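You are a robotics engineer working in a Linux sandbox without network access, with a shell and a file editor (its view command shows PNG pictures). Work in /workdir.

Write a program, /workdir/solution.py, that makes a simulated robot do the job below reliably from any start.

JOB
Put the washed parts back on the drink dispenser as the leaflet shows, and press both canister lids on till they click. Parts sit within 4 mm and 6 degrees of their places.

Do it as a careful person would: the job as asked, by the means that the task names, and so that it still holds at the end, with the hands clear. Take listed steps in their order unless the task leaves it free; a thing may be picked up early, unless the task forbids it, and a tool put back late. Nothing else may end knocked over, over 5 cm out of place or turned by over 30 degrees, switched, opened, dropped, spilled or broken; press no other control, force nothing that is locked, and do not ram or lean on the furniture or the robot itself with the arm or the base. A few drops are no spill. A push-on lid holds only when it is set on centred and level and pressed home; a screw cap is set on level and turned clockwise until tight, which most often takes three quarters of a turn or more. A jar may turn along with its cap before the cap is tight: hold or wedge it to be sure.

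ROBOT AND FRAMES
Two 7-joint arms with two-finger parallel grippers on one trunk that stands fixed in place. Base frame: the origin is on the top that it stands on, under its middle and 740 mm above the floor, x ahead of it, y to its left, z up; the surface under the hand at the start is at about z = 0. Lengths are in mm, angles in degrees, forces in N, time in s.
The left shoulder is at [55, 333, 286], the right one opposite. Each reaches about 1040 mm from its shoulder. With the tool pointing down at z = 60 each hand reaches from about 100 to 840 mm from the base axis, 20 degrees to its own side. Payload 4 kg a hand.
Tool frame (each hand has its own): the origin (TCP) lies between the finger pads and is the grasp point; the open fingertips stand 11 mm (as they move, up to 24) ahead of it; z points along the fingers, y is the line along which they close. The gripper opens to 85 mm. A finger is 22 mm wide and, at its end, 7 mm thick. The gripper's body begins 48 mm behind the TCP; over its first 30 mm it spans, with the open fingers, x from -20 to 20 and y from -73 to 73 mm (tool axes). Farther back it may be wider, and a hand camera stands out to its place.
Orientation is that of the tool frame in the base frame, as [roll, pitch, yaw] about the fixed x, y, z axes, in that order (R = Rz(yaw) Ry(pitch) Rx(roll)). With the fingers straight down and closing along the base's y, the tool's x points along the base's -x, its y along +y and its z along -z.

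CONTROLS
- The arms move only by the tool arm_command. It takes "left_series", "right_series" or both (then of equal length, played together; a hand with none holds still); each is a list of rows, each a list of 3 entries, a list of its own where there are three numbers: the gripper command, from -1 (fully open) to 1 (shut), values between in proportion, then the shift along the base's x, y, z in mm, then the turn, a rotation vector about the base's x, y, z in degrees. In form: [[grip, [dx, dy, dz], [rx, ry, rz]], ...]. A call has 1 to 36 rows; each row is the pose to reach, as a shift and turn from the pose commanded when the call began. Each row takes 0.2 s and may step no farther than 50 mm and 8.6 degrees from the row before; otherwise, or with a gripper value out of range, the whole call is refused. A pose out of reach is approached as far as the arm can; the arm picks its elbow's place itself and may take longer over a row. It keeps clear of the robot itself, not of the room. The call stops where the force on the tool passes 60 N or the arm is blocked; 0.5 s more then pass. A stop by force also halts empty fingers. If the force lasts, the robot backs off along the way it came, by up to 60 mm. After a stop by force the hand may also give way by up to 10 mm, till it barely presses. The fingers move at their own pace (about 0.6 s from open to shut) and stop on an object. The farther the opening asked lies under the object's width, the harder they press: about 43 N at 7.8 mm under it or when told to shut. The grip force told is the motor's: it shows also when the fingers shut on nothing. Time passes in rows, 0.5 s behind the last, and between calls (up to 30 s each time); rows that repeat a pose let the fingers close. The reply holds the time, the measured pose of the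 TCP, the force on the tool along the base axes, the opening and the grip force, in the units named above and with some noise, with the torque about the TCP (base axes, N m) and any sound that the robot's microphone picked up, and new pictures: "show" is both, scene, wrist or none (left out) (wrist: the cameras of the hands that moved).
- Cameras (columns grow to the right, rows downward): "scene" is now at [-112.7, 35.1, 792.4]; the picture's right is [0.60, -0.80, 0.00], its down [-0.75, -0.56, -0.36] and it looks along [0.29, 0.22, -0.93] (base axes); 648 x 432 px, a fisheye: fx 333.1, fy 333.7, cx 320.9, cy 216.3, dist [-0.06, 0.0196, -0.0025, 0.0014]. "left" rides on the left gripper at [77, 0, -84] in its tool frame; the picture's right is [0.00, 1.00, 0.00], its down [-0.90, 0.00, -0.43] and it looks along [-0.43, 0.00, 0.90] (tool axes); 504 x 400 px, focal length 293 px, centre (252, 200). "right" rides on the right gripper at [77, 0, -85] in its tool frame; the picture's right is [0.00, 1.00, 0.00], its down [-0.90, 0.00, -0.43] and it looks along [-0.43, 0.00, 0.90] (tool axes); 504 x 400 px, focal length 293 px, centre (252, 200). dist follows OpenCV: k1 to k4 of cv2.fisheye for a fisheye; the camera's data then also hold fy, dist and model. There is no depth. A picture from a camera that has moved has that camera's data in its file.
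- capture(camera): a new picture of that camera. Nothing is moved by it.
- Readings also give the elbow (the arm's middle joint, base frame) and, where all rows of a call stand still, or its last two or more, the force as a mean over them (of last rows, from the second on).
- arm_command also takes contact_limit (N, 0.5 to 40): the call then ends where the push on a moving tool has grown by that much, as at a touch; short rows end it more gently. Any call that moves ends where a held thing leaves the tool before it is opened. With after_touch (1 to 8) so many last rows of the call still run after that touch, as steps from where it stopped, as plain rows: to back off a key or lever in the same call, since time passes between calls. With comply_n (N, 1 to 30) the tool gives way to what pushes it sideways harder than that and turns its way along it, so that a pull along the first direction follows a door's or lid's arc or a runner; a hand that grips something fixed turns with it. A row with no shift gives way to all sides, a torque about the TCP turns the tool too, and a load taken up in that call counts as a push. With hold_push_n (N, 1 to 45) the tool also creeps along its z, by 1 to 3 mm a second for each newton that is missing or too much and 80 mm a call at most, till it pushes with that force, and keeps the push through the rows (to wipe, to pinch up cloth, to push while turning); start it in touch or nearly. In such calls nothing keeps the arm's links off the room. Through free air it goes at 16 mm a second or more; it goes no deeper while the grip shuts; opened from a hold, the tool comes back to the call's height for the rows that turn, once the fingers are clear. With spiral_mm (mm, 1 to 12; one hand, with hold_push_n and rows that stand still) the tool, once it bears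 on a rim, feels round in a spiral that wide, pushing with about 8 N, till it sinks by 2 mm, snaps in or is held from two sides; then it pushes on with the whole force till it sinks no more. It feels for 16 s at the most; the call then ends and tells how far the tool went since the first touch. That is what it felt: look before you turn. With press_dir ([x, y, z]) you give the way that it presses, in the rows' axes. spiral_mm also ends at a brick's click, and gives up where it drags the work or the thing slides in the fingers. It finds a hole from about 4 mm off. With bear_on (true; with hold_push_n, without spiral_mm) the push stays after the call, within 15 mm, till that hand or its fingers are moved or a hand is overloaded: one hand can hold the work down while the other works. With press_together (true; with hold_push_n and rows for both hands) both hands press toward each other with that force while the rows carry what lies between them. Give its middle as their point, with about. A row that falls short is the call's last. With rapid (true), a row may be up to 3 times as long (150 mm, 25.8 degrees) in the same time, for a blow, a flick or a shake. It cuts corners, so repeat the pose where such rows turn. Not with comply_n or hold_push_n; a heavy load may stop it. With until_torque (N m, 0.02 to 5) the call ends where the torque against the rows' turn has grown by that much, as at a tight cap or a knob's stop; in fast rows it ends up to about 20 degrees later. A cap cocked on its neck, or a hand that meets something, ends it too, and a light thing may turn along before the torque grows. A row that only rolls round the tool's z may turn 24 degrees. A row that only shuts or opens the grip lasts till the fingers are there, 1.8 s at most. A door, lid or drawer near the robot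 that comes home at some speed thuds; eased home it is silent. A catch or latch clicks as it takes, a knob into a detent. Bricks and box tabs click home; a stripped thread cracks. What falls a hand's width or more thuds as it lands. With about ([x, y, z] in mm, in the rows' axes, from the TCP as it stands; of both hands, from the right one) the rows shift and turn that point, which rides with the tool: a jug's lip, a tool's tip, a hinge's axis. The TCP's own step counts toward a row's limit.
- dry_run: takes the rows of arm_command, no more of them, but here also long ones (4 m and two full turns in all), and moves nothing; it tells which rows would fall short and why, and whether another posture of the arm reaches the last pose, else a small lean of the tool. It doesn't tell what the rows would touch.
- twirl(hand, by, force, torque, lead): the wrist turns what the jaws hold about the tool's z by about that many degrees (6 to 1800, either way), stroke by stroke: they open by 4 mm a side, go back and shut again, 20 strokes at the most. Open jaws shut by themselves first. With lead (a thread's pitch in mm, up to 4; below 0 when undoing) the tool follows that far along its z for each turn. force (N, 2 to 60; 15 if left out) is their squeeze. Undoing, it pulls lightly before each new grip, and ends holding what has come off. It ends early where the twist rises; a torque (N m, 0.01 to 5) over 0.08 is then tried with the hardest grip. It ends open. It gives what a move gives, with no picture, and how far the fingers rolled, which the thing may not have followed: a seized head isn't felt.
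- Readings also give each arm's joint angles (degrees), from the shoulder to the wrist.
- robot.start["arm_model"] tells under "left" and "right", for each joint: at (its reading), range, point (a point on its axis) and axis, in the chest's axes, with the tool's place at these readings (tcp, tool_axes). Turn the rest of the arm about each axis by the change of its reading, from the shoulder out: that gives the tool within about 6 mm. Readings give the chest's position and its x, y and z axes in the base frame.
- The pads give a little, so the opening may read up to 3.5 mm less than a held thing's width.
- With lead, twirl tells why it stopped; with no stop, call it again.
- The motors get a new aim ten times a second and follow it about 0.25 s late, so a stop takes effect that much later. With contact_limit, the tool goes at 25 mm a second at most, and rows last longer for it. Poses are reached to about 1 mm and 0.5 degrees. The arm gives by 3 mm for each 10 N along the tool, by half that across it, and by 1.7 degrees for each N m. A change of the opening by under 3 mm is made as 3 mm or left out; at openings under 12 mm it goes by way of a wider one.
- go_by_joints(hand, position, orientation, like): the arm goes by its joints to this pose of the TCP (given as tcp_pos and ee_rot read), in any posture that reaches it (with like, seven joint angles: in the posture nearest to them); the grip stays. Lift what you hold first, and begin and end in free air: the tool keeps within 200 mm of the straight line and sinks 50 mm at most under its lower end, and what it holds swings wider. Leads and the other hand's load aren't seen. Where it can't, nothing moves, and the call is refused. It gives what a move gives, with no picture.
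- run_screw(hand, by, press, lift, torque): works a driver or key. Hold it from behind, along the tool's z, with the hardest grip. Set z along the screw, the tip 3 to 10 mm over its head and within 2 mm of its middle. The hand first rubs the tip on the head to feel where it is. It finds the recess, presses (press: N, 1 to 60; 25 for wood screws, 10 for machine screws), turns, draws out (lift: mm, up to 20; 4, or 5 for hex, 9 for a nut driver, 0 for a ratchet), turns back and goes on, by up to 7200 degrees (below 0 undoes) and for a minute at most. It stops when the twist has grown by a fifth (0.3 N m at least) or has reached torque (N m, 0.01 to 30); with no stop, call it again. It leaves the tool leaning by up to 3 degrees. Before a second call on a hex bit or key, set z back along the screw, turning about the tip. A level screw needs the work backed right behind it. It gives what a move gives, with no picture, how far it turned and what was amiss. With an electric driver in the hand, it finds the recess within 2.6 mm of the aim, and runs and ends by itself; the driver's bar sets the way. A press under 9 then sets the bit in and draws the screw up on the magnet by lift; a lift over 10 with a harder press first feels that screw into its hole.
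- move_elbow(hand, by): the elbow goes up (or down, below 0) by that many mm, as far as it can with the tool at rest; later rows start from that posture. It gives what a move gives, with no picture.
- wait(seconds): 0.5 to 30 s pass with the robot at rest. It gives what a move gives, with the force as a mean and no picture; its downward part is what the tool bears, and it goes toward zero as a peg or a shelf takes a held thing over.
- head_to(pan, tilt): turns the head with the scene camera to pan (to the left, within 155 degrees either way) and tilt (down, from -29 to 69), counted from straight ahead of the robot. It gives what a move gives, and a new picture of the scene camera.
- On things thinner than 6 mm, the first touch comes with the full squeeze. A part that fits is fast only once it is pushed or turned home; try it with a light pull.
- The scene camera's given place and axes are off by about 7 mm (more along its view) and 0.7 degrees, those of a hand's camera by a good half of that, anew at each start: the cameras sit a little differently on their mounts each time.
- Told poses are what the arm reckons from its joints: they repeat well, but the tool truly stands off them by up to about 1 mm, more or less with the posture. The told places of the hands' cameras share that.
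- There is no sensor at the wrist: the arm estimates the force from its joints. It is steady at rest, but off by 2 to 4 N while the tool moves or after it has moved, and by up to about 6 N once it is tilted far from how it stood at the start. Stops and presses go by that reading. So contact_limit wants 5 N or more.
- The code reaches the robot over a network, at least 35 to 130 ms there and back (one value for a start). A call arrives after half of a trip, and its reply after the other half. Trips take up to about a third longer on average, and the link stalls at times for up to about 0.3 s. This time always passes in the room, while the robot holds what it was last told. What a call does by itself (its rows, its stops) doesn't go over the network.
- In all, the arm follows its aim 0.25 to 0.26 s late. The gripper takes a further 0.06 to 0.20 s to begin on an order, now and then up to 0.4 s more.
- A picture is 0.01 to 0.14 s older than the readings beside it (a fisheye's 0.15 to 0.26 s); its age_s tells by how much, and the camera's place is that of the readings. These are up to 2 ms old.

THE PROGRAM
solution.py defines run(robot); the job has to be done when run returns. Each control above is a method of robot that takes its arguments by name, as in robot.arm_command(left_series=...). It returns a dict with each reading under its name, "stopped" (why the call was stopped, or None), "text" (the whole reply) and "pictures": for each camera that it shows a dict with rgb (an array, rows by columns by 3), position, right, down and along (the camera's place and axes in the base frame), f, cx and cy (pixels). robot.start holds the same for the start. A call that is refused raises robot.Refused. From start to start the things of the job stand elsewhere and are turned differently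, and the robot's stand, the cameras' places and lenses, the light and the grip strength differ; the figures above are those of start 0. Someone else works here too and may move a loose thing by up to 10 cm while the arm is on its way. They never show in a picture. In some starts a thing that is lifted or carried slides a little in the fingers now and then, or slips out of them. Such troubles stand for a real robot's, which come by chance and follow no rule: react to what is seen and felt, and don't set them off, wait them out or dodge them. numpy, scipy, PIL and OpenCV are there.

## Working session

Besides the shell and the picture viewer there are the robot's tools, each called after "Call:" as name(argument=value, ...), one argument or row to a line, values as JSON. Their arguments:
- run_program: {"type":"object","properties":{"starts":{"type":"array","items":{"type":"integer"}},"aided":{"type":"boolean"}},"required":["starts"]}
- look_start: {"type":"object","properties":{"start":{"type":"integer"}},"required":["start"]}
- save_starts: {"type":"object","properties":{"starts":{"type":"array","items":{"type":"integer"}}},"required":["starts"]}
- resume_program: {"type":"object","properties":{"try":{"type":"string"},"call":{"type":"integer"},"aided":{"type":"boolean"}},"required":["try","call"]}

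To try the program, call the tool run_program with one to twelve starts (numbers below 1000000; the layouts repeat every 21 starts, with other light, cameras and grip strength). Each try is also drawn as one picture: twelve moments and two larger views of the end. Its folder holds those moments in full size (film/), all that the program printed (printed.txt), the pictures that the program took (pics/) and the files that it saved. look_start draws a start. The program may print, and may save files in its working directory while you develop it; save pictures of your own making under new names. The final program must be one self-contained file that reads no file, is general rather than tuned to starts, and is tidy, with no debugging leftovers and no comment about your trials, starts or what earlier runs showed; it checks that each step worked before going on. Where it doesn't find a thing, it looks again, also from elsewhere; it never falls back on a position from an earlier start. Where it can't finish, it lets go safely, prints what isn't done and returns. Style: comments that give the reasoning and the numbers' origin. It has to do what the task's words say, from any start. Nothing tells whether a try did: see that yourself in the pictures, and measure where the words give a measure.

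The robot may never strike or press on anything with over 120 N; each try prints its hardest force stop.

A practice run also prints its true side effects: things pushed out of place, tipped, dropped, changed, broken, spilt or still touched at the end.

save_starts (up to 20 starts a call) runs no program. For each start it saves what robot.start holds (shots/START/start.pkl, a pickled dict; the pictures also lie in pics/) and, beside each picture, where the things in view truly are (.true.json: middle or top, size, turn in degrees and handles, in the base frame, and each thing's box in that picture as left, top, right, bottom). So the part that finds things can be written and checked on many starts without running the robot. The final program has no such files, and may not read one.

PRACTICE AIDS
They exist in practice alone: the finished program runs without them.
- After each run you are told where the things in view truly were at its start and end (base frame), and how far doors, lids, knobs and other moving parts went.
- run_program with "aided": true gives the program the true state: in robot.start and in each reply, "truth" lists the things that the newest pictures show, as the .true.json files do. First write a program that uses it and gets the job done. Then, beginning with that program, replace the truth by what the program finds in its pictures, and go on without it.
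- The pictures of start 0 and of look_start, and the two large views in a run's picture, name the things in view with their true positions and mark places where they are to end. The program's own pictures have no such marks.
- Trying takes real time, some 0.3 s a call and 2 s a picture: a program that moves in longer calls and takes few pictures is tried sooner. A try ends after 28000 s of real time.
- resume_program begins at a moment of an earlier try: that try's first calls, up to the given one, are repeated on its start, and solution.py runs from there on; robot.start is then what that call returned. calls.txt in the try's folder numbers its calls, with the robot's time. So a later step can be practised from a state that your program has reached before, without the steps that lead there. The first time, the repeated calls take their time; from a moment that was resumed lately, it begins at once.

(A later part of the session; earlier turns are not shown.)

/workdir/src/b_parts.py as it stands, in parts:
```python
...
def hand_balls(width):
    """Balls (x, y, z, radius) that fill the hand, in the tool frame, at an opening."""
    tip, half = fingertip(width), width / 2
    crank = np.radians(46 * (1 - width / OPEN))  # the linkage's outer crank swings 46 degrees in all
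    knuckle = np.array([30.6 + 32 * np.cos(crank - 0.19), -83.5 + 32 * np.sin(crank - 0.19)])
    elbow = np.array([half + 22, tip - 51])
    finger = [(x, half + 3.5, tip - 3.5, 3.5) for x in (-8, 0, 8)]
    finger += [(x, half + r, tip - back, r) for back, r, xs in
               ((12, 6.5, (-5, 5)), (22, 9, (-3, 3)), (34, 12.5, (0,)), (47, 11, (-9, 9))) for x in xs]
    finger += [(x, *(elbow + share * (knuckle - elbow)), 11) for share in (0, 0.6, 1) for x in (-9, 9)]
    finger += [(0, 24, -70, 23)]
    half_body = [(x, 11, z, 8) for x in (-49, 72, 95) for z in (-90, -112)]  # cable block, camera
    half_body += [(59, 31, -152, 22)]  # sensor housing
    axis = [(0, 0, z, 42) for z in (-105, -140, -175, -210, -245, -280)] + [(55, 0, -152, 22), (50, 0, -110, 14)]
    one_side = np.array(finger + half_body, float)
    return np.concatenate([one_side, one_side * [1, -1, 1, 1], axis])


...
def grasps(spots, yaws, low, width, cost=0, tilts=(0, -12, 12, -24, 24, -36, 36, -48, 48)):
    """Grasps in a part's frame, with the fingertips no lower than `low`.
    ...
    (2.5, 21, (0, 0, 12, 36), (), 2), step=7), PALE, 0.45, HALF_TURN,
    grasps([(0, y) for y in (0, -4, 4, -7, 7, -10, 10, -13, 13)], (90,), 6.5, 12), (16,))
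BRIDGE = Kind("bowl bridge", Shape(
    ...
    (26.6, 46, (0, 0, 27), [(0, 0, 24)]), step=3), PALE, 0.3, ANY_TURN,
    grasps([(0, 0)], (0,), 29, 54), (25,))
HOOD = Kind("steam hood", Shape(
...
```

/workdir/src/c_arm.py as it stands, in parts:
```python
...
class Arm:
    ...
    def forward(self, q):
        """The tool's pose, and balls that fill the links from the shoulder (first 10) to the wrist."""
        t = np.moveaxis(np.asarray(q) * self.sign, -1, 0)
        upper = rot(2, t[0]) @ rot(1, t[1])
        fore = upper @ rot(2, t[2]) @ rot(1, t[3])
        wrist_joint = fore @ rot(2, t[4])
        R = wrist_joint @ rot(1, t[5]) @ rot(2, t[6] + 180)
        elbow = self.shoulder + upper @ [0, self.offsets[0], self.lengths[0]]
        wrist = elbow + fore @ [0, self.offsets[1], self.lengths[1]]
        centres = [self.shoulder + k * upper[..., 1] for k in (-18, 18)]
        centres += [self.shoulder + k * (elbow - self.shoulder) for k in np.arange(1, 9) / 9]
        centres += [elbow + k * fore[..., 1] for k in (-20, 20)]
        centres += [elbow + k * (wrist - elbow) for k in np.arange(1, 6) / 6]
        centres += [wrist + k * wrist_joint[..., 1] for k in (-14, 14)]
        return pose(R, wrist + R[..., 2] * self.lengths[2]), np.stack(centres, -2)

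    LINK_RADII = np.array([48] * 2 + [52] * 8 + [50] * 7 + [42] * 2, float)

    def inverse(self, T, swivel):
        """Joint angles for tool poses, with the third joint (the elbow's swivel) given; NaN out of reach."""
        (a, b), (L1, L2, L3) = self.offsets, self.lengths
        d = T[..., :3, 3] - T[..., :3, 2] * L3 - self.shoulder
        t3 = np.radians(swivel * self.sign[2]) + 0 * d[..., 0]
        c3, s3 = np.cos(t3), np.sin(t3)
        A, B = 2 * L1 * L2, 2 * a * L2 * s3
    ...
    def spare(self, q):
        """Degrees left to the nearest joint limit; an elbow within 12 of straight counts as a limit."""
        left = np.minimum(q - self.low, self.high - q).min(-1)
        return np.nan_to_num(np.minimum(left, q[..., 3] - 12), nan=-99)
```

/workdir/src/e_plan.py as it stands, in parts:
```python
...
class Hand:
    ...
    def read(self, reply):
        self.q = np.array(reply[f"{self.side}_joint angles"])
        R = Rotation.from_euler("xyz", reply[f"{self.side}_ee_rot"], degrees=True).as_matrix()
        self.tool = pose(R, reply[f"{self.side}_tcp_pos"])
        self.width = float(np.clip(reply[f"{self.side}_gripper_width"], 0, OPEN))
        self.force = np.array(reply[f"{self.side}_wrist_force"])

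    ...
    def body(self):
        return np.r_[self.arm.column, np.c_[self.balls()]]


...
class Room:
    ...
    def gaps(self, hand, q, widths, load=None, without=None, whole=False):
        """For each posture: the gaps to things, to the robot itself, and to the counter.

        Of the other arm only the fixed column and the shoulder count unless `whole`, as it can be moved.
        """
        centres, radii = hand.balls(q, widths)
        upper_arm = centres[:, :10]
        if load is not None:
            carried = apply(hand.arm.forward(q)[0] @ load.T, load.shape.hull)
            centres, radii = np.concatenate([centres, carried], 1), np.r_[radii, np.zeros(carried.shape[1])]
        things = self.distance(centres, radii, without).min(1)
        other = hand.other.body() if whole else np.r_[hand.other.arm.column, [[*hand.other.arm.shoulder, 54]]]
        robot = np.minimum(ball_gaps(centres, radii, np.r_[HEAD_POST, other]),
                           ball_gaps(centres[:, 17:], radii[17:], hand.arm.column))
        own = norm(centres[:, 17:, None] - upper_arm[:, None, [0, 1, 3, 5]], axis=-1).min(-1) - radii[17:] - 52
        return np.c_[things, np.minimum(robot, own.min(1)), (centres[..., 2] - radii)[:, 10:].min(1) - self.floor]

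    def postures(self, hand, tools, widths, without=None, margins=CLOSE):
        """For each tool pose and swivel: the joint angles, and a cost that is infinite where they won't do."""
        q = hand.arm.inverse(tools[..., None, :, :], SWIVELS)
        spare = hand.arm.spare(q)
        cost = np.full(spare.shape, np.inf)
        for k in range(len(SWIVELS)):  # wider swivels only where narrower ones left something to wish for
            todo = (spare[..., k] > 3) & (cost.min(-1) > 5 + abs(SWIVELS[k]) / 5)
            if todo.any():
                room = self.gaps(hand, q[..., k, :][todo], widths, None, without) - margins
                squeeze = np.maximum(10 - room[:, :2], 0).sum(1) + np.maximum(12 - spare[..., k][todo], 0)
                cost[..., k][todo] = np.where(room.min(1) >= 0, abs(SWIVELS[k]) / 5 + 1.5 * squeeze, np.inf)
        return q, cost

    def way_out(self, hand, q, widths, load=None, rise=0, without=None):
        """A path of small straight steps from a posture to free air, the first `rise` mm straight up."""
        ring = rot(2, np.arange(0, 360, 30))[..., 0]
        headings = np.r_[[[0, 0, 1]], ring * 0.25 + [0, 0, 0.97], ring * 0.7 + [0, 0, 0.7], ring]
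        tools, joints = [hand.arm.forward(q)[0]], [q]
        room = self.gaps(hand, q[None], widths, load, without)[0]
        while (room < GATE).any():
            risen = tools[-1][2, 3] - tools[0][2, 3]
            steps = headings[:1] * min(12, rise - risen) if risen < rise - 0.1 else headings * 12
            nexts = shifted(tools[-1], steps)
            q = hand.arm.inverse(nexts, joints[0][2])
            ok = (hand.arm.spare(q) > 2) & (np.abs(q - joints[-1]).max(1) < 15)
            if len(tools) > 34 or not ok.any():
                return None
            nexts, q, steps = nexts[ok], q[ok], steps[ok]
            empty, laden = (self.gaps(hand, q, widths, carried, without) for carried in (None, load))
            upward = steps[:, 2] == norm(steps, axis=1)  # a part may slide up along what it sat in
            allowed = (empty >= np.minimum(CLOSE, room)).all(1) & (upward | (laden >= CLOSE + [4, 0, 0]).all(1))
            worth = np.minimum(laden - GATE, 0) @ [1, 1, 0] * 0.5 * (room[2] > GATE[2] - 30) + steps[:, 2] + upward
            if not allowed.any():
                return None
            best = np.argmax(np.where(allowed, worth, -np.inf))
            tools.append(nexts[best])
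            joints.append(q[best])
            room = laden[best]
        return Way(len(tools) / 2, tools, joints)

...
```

```bash
cd /workdir; python3 - <<'E'
import re
def sub(f,a,b):
    s=open(f).read(); assert s.count(a)==1,(f,a,s.count(a)); open(f,'w').write(s.replace(a,b))
sub('src/b_parts.py','for x in (-49, 72, 95)','for x in (-44, 72, 95)')
sub('src/b_parts.py','grasps([(0, y) for y in (0, -4, 4, -7, 7, -10, 10, -13, 13)], (90,), 6.5, 12)','grasps([(0, y) for y in (0, -3.5, 3.5, -7, 7, -10, 10)], (90,), 8, 12)')
sub('src/b_parts.py','grasps([(0, 0)], (0,), 29, 54), (25,))','grasps([(0, 0)], (0,), 29, 54) + grasps([(0, 0)], (0,), 36, 54, 3), (25,))')
sub('src/c_arm.py','for k in (-18, 18)]','for k in (-9, 9)]')
sub('src/c_arm.py','[48] * 2 + [52] * 8','[45] * 2 + [48] * 2 + [52] * 6')
sub('src/e_plan.py','other = hand.other.body() if whole else np.r_[hand.other.arm.column, [[*hand.other.arm.shoulder, 54]]]','other = hand.other.body() if whole else hand.other.arm.column')
sub('src/e_plan.py','Of the other arm only the fixed column and the shoulder count','Of the other arm only the fixed column counts')
sub('src/e_plan.py','(spare[..., k] > 3)','(spare[..., k] > 0.5)')
sub('src/e_plan.py','(hand.arm.spare(q) > 2)','(hand.arm.spare(q) > min(2, hand.arm.spare(joints[0]) - 0.1))')
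E
time python3 /tmp/t4.py
```

```text
0 [270. 300.]:  pan:r45/12 gri:r36/0 bri:r9/0 fun:l32/12 fun:l33/12 hoo:l28/12 hoo:l30/12 can:l19/0 can:l25/12 rot:l23/0 rot:l23/0 lid:l26/0 lid:r22/0 9s
1 [450. -80.]:  PAN[913.   9.] GRID[725. -54.] bri:r21/12 fun:r26/0 FUNNEL[162. 181.] hoo:l24/0 HOOD[ 112. -173.] CANISTER[281.9 -51.1] can:l22/0 rot:l22/0 rot:l39/0 lid:r25/0 lid:r34/24 18s
2 [270. 350.]:  pan:r60/12 gri:r41/0 bri:l21/12 fun:l31/12 fun:l32/12 hoo:l28/12 hoo:l48/36 can:l36/0 can:l22/0 rot:l24/0 rot:l24/0 lid:l26/0 lid:l26/0 8s
3 [320. 650.]:  pan:l39/12 gri:l25/12 bri:l22/0 fun:l26/0 fun:l32/12 hoo:l23/0 hoo:l23/0 can:l40/0 can:l22/0 rot:l24/0 rot:l28/0 lid:l23/0 lid:l35/24 5s
4 [270. 600.]:  pan:l42/24 gri:l38/12 BRIDGE[259. 442.] fun:l25/0 fun:l36/24 hoo:l23/0 hoo:l28/12 can:l11/0 can:l19/0 rot:l22/0 ROTOR[ 124. 1123.] lid:l24/0 lid:l24/0 5s
5 [320. 350.]:  pan:r35/0 gri:r20/0 bri:l18/12 fun:l27/0 fun:l29/0 hoo:l23/0 hoo:l24/0 can:l37/0 can:l20/0 rot:l22/0 rot:l22/0 lid:l24/0 lid:l24/0 7s
6 [320. 350.]:  pan:r37/12 gri:r19/0 bri:l17/0 fun:l27/0 fun:l28/0 hoo:l23/0 hoo:l28/12 can:l15/0 can:l22/0 rot:l23/0 rot:l28/0 lid:l25/0 lid:l48/24 8s
7 [270. 600.]:  pan:l44/24 gri:l52/48 BRIDGE[224. 430.] fun:l25/0 fun:l26/0 ? ? can:l12/0 can:l25/0 rot:l23/0 rot:l29/12 lid:l23/0 lid:l23/0 4s
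8 [320. 650.]:  pan:l36/12 gri:l19/0 bri:l23/12 fun:l25/0 fun:l29/12 hoo:l23/0 hoo:l41/36 can:l44/12 can:l17/0 rot:l23/0 rot:l23/0 lid:l22/0 lid:l29/12 5s
9 [320. 350.]:  pan:r32/0 gri:r20/0 bri:l19/12 fun:l27/0 fun:l31/12 hoo:l23/0 hoo:l24/0 can:l40/0 can:l19/0 rot:l22/0 rot:l22/0 lid:l23/0 lid:l23/0 7s
10 [320. 250.]:  pan:r33/0 gri:r20/0 bri:l19/12 fun:l28/0 fun:l26/0 hoo:l23/0 hoo:l39/24 can:l40/12 can:l19/0 rot:l23/0 rot:l24/0 lid:l24/0 lid:r21/0 9s
11 [320. 650.]:  pan:l42/24 gri:l47/24 bri:l15/0 fun:l28/0 fun:l30/12 hoo:l23/0 ? can:l35/0 can:l17/0 ROTOR[ 461. 1110.] ? lid:l22/0 lid:l44/0 4s
12 [270. 500.]:  pan:l42/24 gri:l47/0 bri:l32/12 fun:l26/0 fun:l29/12 hoo:l23/0 hoo:l26/0 can:l34/0 can:l17/0 rot:l23/0 rot:l23/0 lid:l23/0 lid:l23/0 6s
13 [270. 350.]:  pan:r61/12 gri:r42/0 bri:l22/12 fun:l31/12 fun:l32/12 hoo:l28/12 hoo:l37/12 can:l15/0 can:l23/0 rot:l23/0 rot:l24/0 lid:l24/0 lid:l26/0 8s
14 [320. 350.]:  pan:r41/12 gri:r19/0 bri:l18/12 fun:l27/0 fun:l31/12 hoo:l23/0 ? can:l12/0 can:l19/0 rot:l22/0 rot:l22/0 lid:l23/0 lid:l23/0 6s
15 [320. 450.]:  pan:r42/24 gri:l44/0 bri:l19/12 fun:l26/0 fun:l30/12 hoo:l23/0 hoo:r38/24 can:l10/0 can:l21/0 rot:l23/0 rot:l30/12 lid:l23/0 lid:l29/12 7s
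16 [320. 650.]:  pan:l42/24 gri:l38/24 bri:l31/0 fun:l25/0 fun:l33/12 hoo:l34/24 hoo:l34/24 can:l11/0 can:l17/0 rot:l23/0 rot:l33/12 lid:l22/0 lid:l41/12 5s
17 [270. 350.]:  pan:r57/12 gri:r41/0 bri:l20/12 fun:l30/12 fun:l31/12 hoo:l28/12 hoo:l31/12 can:l28/12 can:l20/0 rot:l22/0 rot:l22/0 lid:l24/0 lid:l24/0 8s
18 [320. 300.]:  pan:r31/0 gri:r20/0 bri:r22/12 fun:l28/0 ? hoo:l24/0 hoo:l32/12 can:l15/0 can:l22/0 rot:l23/0 rot:l23/0 lid:l24/0 lid:l24/0 7s
19 [320. 550.]:  pan:l57/24 GRID[262. 339.] bri:l42/24 fun:l26/0 ? hoo:l23/0 hoo:l23/0 can:l12/0 can:l18/0 rot:l22/0 rot:l29/12 lid:l22/0 lid:l24/0 4s
20 [270. 300.]:  pan:r46/24 gri:r53/0 bri:l19/12 fun:l31/12 fun:l31/12 hoo:l29/12 hoo:l28/12 can:l50/48 can:l18/0 rot:l22/0 rot:l22/0 lid:l23/0 lid:r22/0 8s
real	1m17.881s
user	2m28.566s
sys	0m0.496s
```

```bash
cd /workdir; grep -n "lid" runs/012_start0/log.txt | head -5; awk '/PLAN.*lid/{f=1} f' runs/012_start0/log.txt | cut -c1-330 | head -70
```

```text
9:sightings 9.5s [('pan', 4.4, [202.0, -91.0]), ('grid', 10.1, [377.0, -178.0]), ('grid', 7.5, [374.0, -189.0]), ('grid', 1.4, [363.0, -232.0]), ('lid', 4.8, [170.0, 101.0]), ('lid', 3.5, [190.0, -250.0])]
17:sightings 8.8s [('pan', 5.2, [199.0, -93.0]), ('lid', 4.9, [167.0, 100.0]), ('lid', 0.3, [238.0, -62.0]), ('lid', 3.0, [188.0, -252.0])]
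29:sightings 9.3s [('pan', 3.6, [199.0, -89.0]), ('grid', 5.5, [377.0, -176.0]), ('grid', 3.0, [375.0, -181.0]), ('bridge', 4.5, [437.0, 66.0]), ('lid', 4.7, [168.0, 103.0]), ('lid', 3.2, [189.0, -248.0])]
33:sightings 6.8s [('bridge', 3.3, [432.0, 66.0]), ('lid', 4.1, [163.0, 102.0])]
43:sightings 5.5s [('grid', 11.8, [379.0, -176.0]), ('grid', 7.7, [385.0, -154.0]), ('grid', 7.8, [378.0, -181.0]), ('grid', 6.3, [370.0, -208.0]), ('grid', 3.6, [364.0, -230.0]), ('bridge', 0.3, [620.0, -147.0]), ('lid', 1.6, [251.0, -104.0]), ('lid', 3.7, [192.0, -250.0])]
PLAN 1.1s ('left', 'canister lid', 24, array([ 0. ,  0. , 29.1]), [0.0, 0.0, -1.0], array([ 77.3,  54.9,   0. ,  72.2,   0. ,  52.9, -30.5]), array([ -2.8,  -3.5,   0. , 116. ,   0.3,  67.4,   2.7]))
  #188 418s t=516.9 go_by_joints hand=right position=[ 575.7 -266.   440.3] orientation=[179.9   0.1 -67.9] like=[  7.2  32.3   0.9  37.6  -0.5 110.2 -74.6] -> [ 575.8 -266.6  440.7] q [  8.  32.   3.  38.  -2. 110. -74.] w 20.0 F [ 0.1 -1.1 -0.8] 
  #189 419s t=519.4 go_by_joints hand=right position=[ 519.1 -573.7  440.1] orientation=[ 180.     0.  -102.8] like=[-28.   32.3   0.4  37.6  -0.3 110.1 -74.6] -> [ 519.5 -573.6  439.9] q [-27.  32.   2.  38.  -1. 110. -74.] w 20.0 F [-0.4 -1.  -1.9] 
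  #190 421s t=521.8 go_by_joints hand=right position=[ 296.  -793.2  440. ] orientation=[-180.     0.  -137.7] like=[-63.1  32.3   0.   37.7   0.  110.1 -74.6] -> [ 295.9 -793.6  440.1] q [-63.  32.   1.  37.  -0. 110. -75.] w 20.0 F [-0.7 -0.8 -1.3] 
  #191 422s t=524.2 go_by_joints hand=left position=[366.   -3.6 288.4] orientation=[179.8   0.4  14.2] like=[ 45.6  20.8  -2.   84.2   0.3  75.  -61.8] -> [366.1  -3.9 287.9] q [ 45.  21.  -4.  84.   1.  75. -62.] w 20.5 F [0.  0.4 1.2] 
  #192 423s t=526.6 go_by_joints hand=left position=[ 188.9 -250.8  143.1] orientation=[-180.     0.   -46.8] like=[ 77.3  46.6   0.   66.4   0.   67.  -30.5] -> [ 188.5 -251.2  142.4] q [ 77.  47.  -1.  66.   1.  67. -31.] w 20.5 F [ 0.3 -0.7  0.4] 
  #193 424s t=528.8 arm_command left_series=4 rows to -0.74 [0. 0. 0.] [0. 0. 0.] -> [ 188.7 -251.1  142.7] q [ 77.  47.  -1.  66.   0.  67. -31.] w 74.8 F [ 0.3 -0.6  0.5] 
  #194 424s t=None capture camera=left 
  view 55 left [ 240.  -311.   226.8]
sightings 0.1s [('lid', 4.7, [188.0, -252.0])]
refresh 0.1s True canister lid [ 187.9 -251.7   -0. ] [0.72, 1.0] (array([-1.1, -1.7, -0. , -0.1]), 0)
  #195 427s t=534.5 arm_command left_series=11 rows to -0.74 [  -0.8   -0.6 -113.6] [-0.1 -0.2 -0.3] contact_limit=8 -> [ 188.  -251.2   29.4] q [ 77.  55.  -1.  73.   1.  52. -31.] w 74.8 F [ 0.5  0.4 -0.6] 
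  #196 429s t=536.3 arm_command left_series=4 rows to 1.00 [0. 0. 0.] [0. 0. 0.] -> [ 187.9 -251.5   29.7] q [ 77.  55.  -1.  72.   1.  53. -31.] w 58.0 F [ 1.2 -0.2 -0.3] 
  #197 430s t=539.0 arm_command left_series=10 rows to 1.00 [  0.   -0.2 113.4] [0.  0.4 0.2] -> [ 188.  -251.4  143.6] q [ 77.  47.  -2.  66.   1.  67. -31.] w 58.0 F [ 1.7  0.3 -1.9] 
  #198 432s t=541.3 go_by_joints hand=left position=[ 296.  -133.2  240. ] orientation=[180.   -0.  -31.6] like=[ 62.8  31.6   0.   76.    0.   72.4 -31.2] -> [ 295.3 -133.4  240. ] q [ 63.  32.  -0.  76.   0.  73. -31.] w 58.0 F [-0.4 -0.7  0.5] 
  #199 435s t=544.3 go_by_joints hand=left position=[403.6 130.3 295.8] orientation=[-179.9   -0.1  -15.8] like=[ 30.   13.2  -0.1  93.5   0.2  73.3 -14.3] -> [403.4 130.6 295.8] q [ 31.  13.   1.  93.   0.  73. -14.] w 58.0 F [ 0.3 -0.9 -1.5] 
  #200 436s t=546.6 go_by_joints hand=left position=[325.1 343.  309.6] orientation=[-179.7   -0.2   -0. ] like=[ -2.8  -5.2   0.  111.    0.3  74.    2.7] -> [324.8 343.3 309.4] q [ -1.  -5.   2. 111.   0.  74.   3.] w 58.0 F [ 1.7 -1.  -0.8] 
  #201 437s t=None capture camera=left 
  view 56 left [402.2 339.2 393.6]
measure 0.6s sup 0.55 in hand [-0.1 -0.3 30.3] [-90.3  -0.2 179.6] err (array([ 0.3,  0.6,  0.1, -0.2]), 0) ('dispenser', array([269.5, 298.8,  -0.3]), -89.9, (array([-0.5, -1.2, -0.3,  0.1]), 0)) ('cocoa canister', array([323.5, 340.8, 165.2]), -90.0, (array([-1.5, -3.2,  0.2, -0. ]), 0))
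  #202 438s t=548.5 arm_command left_series=3 rows to 1.00 [ -1.   -1.3 -19. ] [-0.4 -0.4  0.1] contact_limit=8 -> [324.3 342.  290.6] q [ -1.  -5.   2. 114.  -0.  70.   3.] w 58.0 F [ 0.2 -1.1  0. ] 
  #203 439s t=None capture camera=left 
  view 57 left [401.  338.6 375.5]
measure 0.6s sup 0.52 in hand [-0.4 -0.1 29.4] [ -90.     0.1 -179.3] err (array([ 0.8,  0.2,  0.2, -0. ]), 0) ('dispenser', array([269.5, 298.6,  -0.6]), -89.8, (array([-0.5, -1.4, -0.6,  0.2]), 0)) ('cocoa canister', array([323.7, 340.8, 165.2]), -89.9, (array([-1.3, -3.2,  0.2,  0.1]), 0))
  #204 440s t=549.5 arm_command left_series=1 rows to 1.00 [-0.5 -0.2 -1. ] [0.3 1.1 0.1] contact_limit=8 -> [323.3 341.1 290. ] q [ -1.  -4.   1. 114.   0.  71.   2.] w 58.0 F [ 0.2  0.3 -0.6] 
  #205 440s t=None capture camera=left 
  view 58 left [401.7 337.2 373.1]
measure 0.6s sup 0.52 in hand [-0.3 -0.1 29.4] [ -90.1    0.2 -179.3] err (array([ 0.2,  0.5,  1.6, -0.1]), 1) ('dispenser', array([269.4, 298.6,  -0.8]), -89.8, (array([-0.6, -1.4, -0.8,  0.2]), 0)) ('cocoa canister', array([323.5, 340.9, 165.1]), -90.0, (array([-1.5, -3.1,  0.1,  0. ]), 0))
  #206 442s t=551.3 arm_command left_series=5 rows to 1.00 [  0.4   0.8 -16.5] [-0.1  0.   0.1] contact_limit=8 -> [324.4 342.5 284.7] q [ -1.  -4.   1. 114.   0.  70.   2.] w 58.0 F [0.4 0.3 0.1] stopped in row 4 (left hand): the force on the tool changed by as much as was asked; the commanded pose now lies on the row's line, a
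>> canister lid left 8.153841261997968
  #207 443s t=553.0 arm_command left_series=4 rows to -0.55 [0. 0. 0.] [0. 0. 0.] -> [324.3 342.3 284.6] q [ -1.  -4.   1. 114.   0.  70.   2.] w 66.8 F [ 0.3 -0.1 -0.6] 
  #208 444s t=554.2 arm_command left_series=3 rows to -0.55 [ 0.  0. 30.] [0. 0. 0.] -> [324.  342.4 314.3] q [ -1.  -5.   1. 110.   0.  76.   2.] w 66.8 F [-1.2  0.  -2.6] 
  #209 445s t=556.2 arm_command left_series=4 rows to 1.00 [0. 0. 0.] [0. 0. 0.] -> [324.  342.4 314.5] q [ -1.  -5.   1. 110.   0.  76.   2.] w 0.0 F [-0.8  0.5 -2.5] 
  #210 445s t=557.0 arm_command left_series=1 rows to 1.00 [  0.6   0.3 -10.5] [0. 0. 0.] -> [324.1 342.4 303.9] q [ -1.  -4.   1. 112.   0.  74.   2.] w 0.0 F [-1.3 -0.1 -0.3] 
  #211 447s t=558.8 arm_command left_series=4 rows to 1.00 [ 0.5  0.3 -9.9] [ 0.  -0.1 -0. ] contact_limit=8 -> [325.4 342.2 297.9] q [ -1.  -4.   1. 112.   0.  72.   2.] w 0.0 F [ 0.  -0.7  1.9] stopped in row 4 (left hand): the force on the tool changed by as much as was asked; the commanded pose now lies on the row's line, as
  #212 450s t=560.4 arm_command left_series=12 rows to 1.00 [0. 0. 0.] [0. 0. 0.] hold_push_n=36 press_dir=[ 0  0 -1] -> [326.6 342.5 294.8] q [ -1.  -4.   1. 113.   0.  71.   2.] w 0.0 F [ 0.5 -0.8  1.8] stopped in row 6 (left hand): the force on the tool passed its limit at 60 N (the readings are from after the stop); the comm
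>> time: 560.4
left_tcp_pos: [326.6, 342.5, 294.8]
left_ee_rot: [-179.6, 0.0, 0.6]
left_wrist_force: [0.5, -0.8, 1.8]
left_mean force: [-1.91, -2.02, 22.39]
left_torque: [-0.07, 0.29, 0.01]
left_gripper_width: 0.0
left_grasp_force: 31.3
left_joint angles: [-1.1, -4.2, 1.3, 113.0, 0.5, 71.2, 1.6]
left_elbow: [28.9, 334.9, 704.9]
right_tcp_pos: [296.0, -793.5, 439.9]
right_ee_rot: [179.9, -0.2, -137.8]
right_wrist_force: [-0.4, -0.7, -2.1]
right_mean force: [-0.36, -0.61, -1.23]
right_torque: [0.16, -0.13, 0.17]
right_gripper_width: 20.0
right_grasp_force: 0.1
right_joint angles: [-62.8, 32.4, 0.7, 37.4, -0.2, 110.3, -74.5]
right_elbow: [158.0, -532.9, 641.0]
left joints allow a turn about the tool's z of: [170.0, -180.0]
chest position: [-0.1, 0.1, 285.9]
chest axes: [[1.0, 0.0, 0.0], [0.0, 1.0, 0.0], [0.0, 0.0, 1.0]]
head pan, tilt: [36.7, 68.8]
stops so far: 1, the hardest at 60 N
stopped in row 6 (left hand): the force on the tool passed its limit at 60 N (the readings are from after the stop); the commanded pose is now the measured one
  #213 451s t=561.4 arm_command left_series=2 rows to 1.00 [-2.   0.2 18.2] [-0.1  0.6 -0.1] -> [324.4 343.  312.4] q [ -1.  -5.   2. 110.   0.  75.   2.] w 0.0 F [-0.1  0.  -1.9] 
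  #214 451s t=562.3 arm_command left_series=1 rows to 1.00 [ 0.3 -0.7  5.2] [ 0.2  0.2 -0.6] -> [325.  341.9 317.3] q [ -1.  -5.   1. 109.   1.  76.   2.] w 0.0 F [ 0.6  1.4 -0.7] 
  #215 452s t=None capture camera=left 
  view 59 left [403.3 337.7 400.3]
>>    sits [-1.9  0.5  7.  -0.1 -0.3 -0.9] (np.float64(0.35380209829582304), np.float64(0.7394957983193278))
PLAN 0.6s ('right', 'canister lid', 29, array([ 0. ,  1.8, 30.9]), [-0.0, -0.21, -0.98], array([ 79.8,  37.3,   0. , 118.5,  22. ,  14.4, -47.4]), array([ 71.1,  45.3,   0. ,  45.2,  11.4,  85.4, -71.5]))
  #216 454s t=565.6 go_by_joints hand=right position=[ 531.9 -588.6  361.4] orientation=[-178.8   -3.4  -92.1] like=[-27.2  30.1   0.5  56.2   2.3  91.2 -64.4] -> [ 532.1 -588.2  361.3] q [-27.  30.   1.  56.   2.  91. -64.] w 20.0 F [-0.3 -0.9 -0.5] 
  #217 456s t=568.0 go_by_joints hand=right position=[ 588.  -277.   281.4] orientation=[-178.6   -6.8  -44.9] like=[  8.5  27.7   0.3  75.1   4.7  72.1 -54.3] -> [ 587.6 -276.2  281.2] q [  8.  28.  -1.  75.   6.  72. -55.] w 20.0 F [-0.5 -0.4  0.4] 
  #218 457s t=570.4 go_by_joints hand=right position=[438.2  -5.9 207.2] orientation=[-179.3   -9.8    3.7] like=[ 44.1  25.4   0.2  93.9   7.2  52.9 -44.2] -> [438.1  -5.6 207.5] q [ 44.  25.  -0.  94.   8.  53. -44.] w 20.0 F [ 1.5 -2.1 -0.2] 
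```

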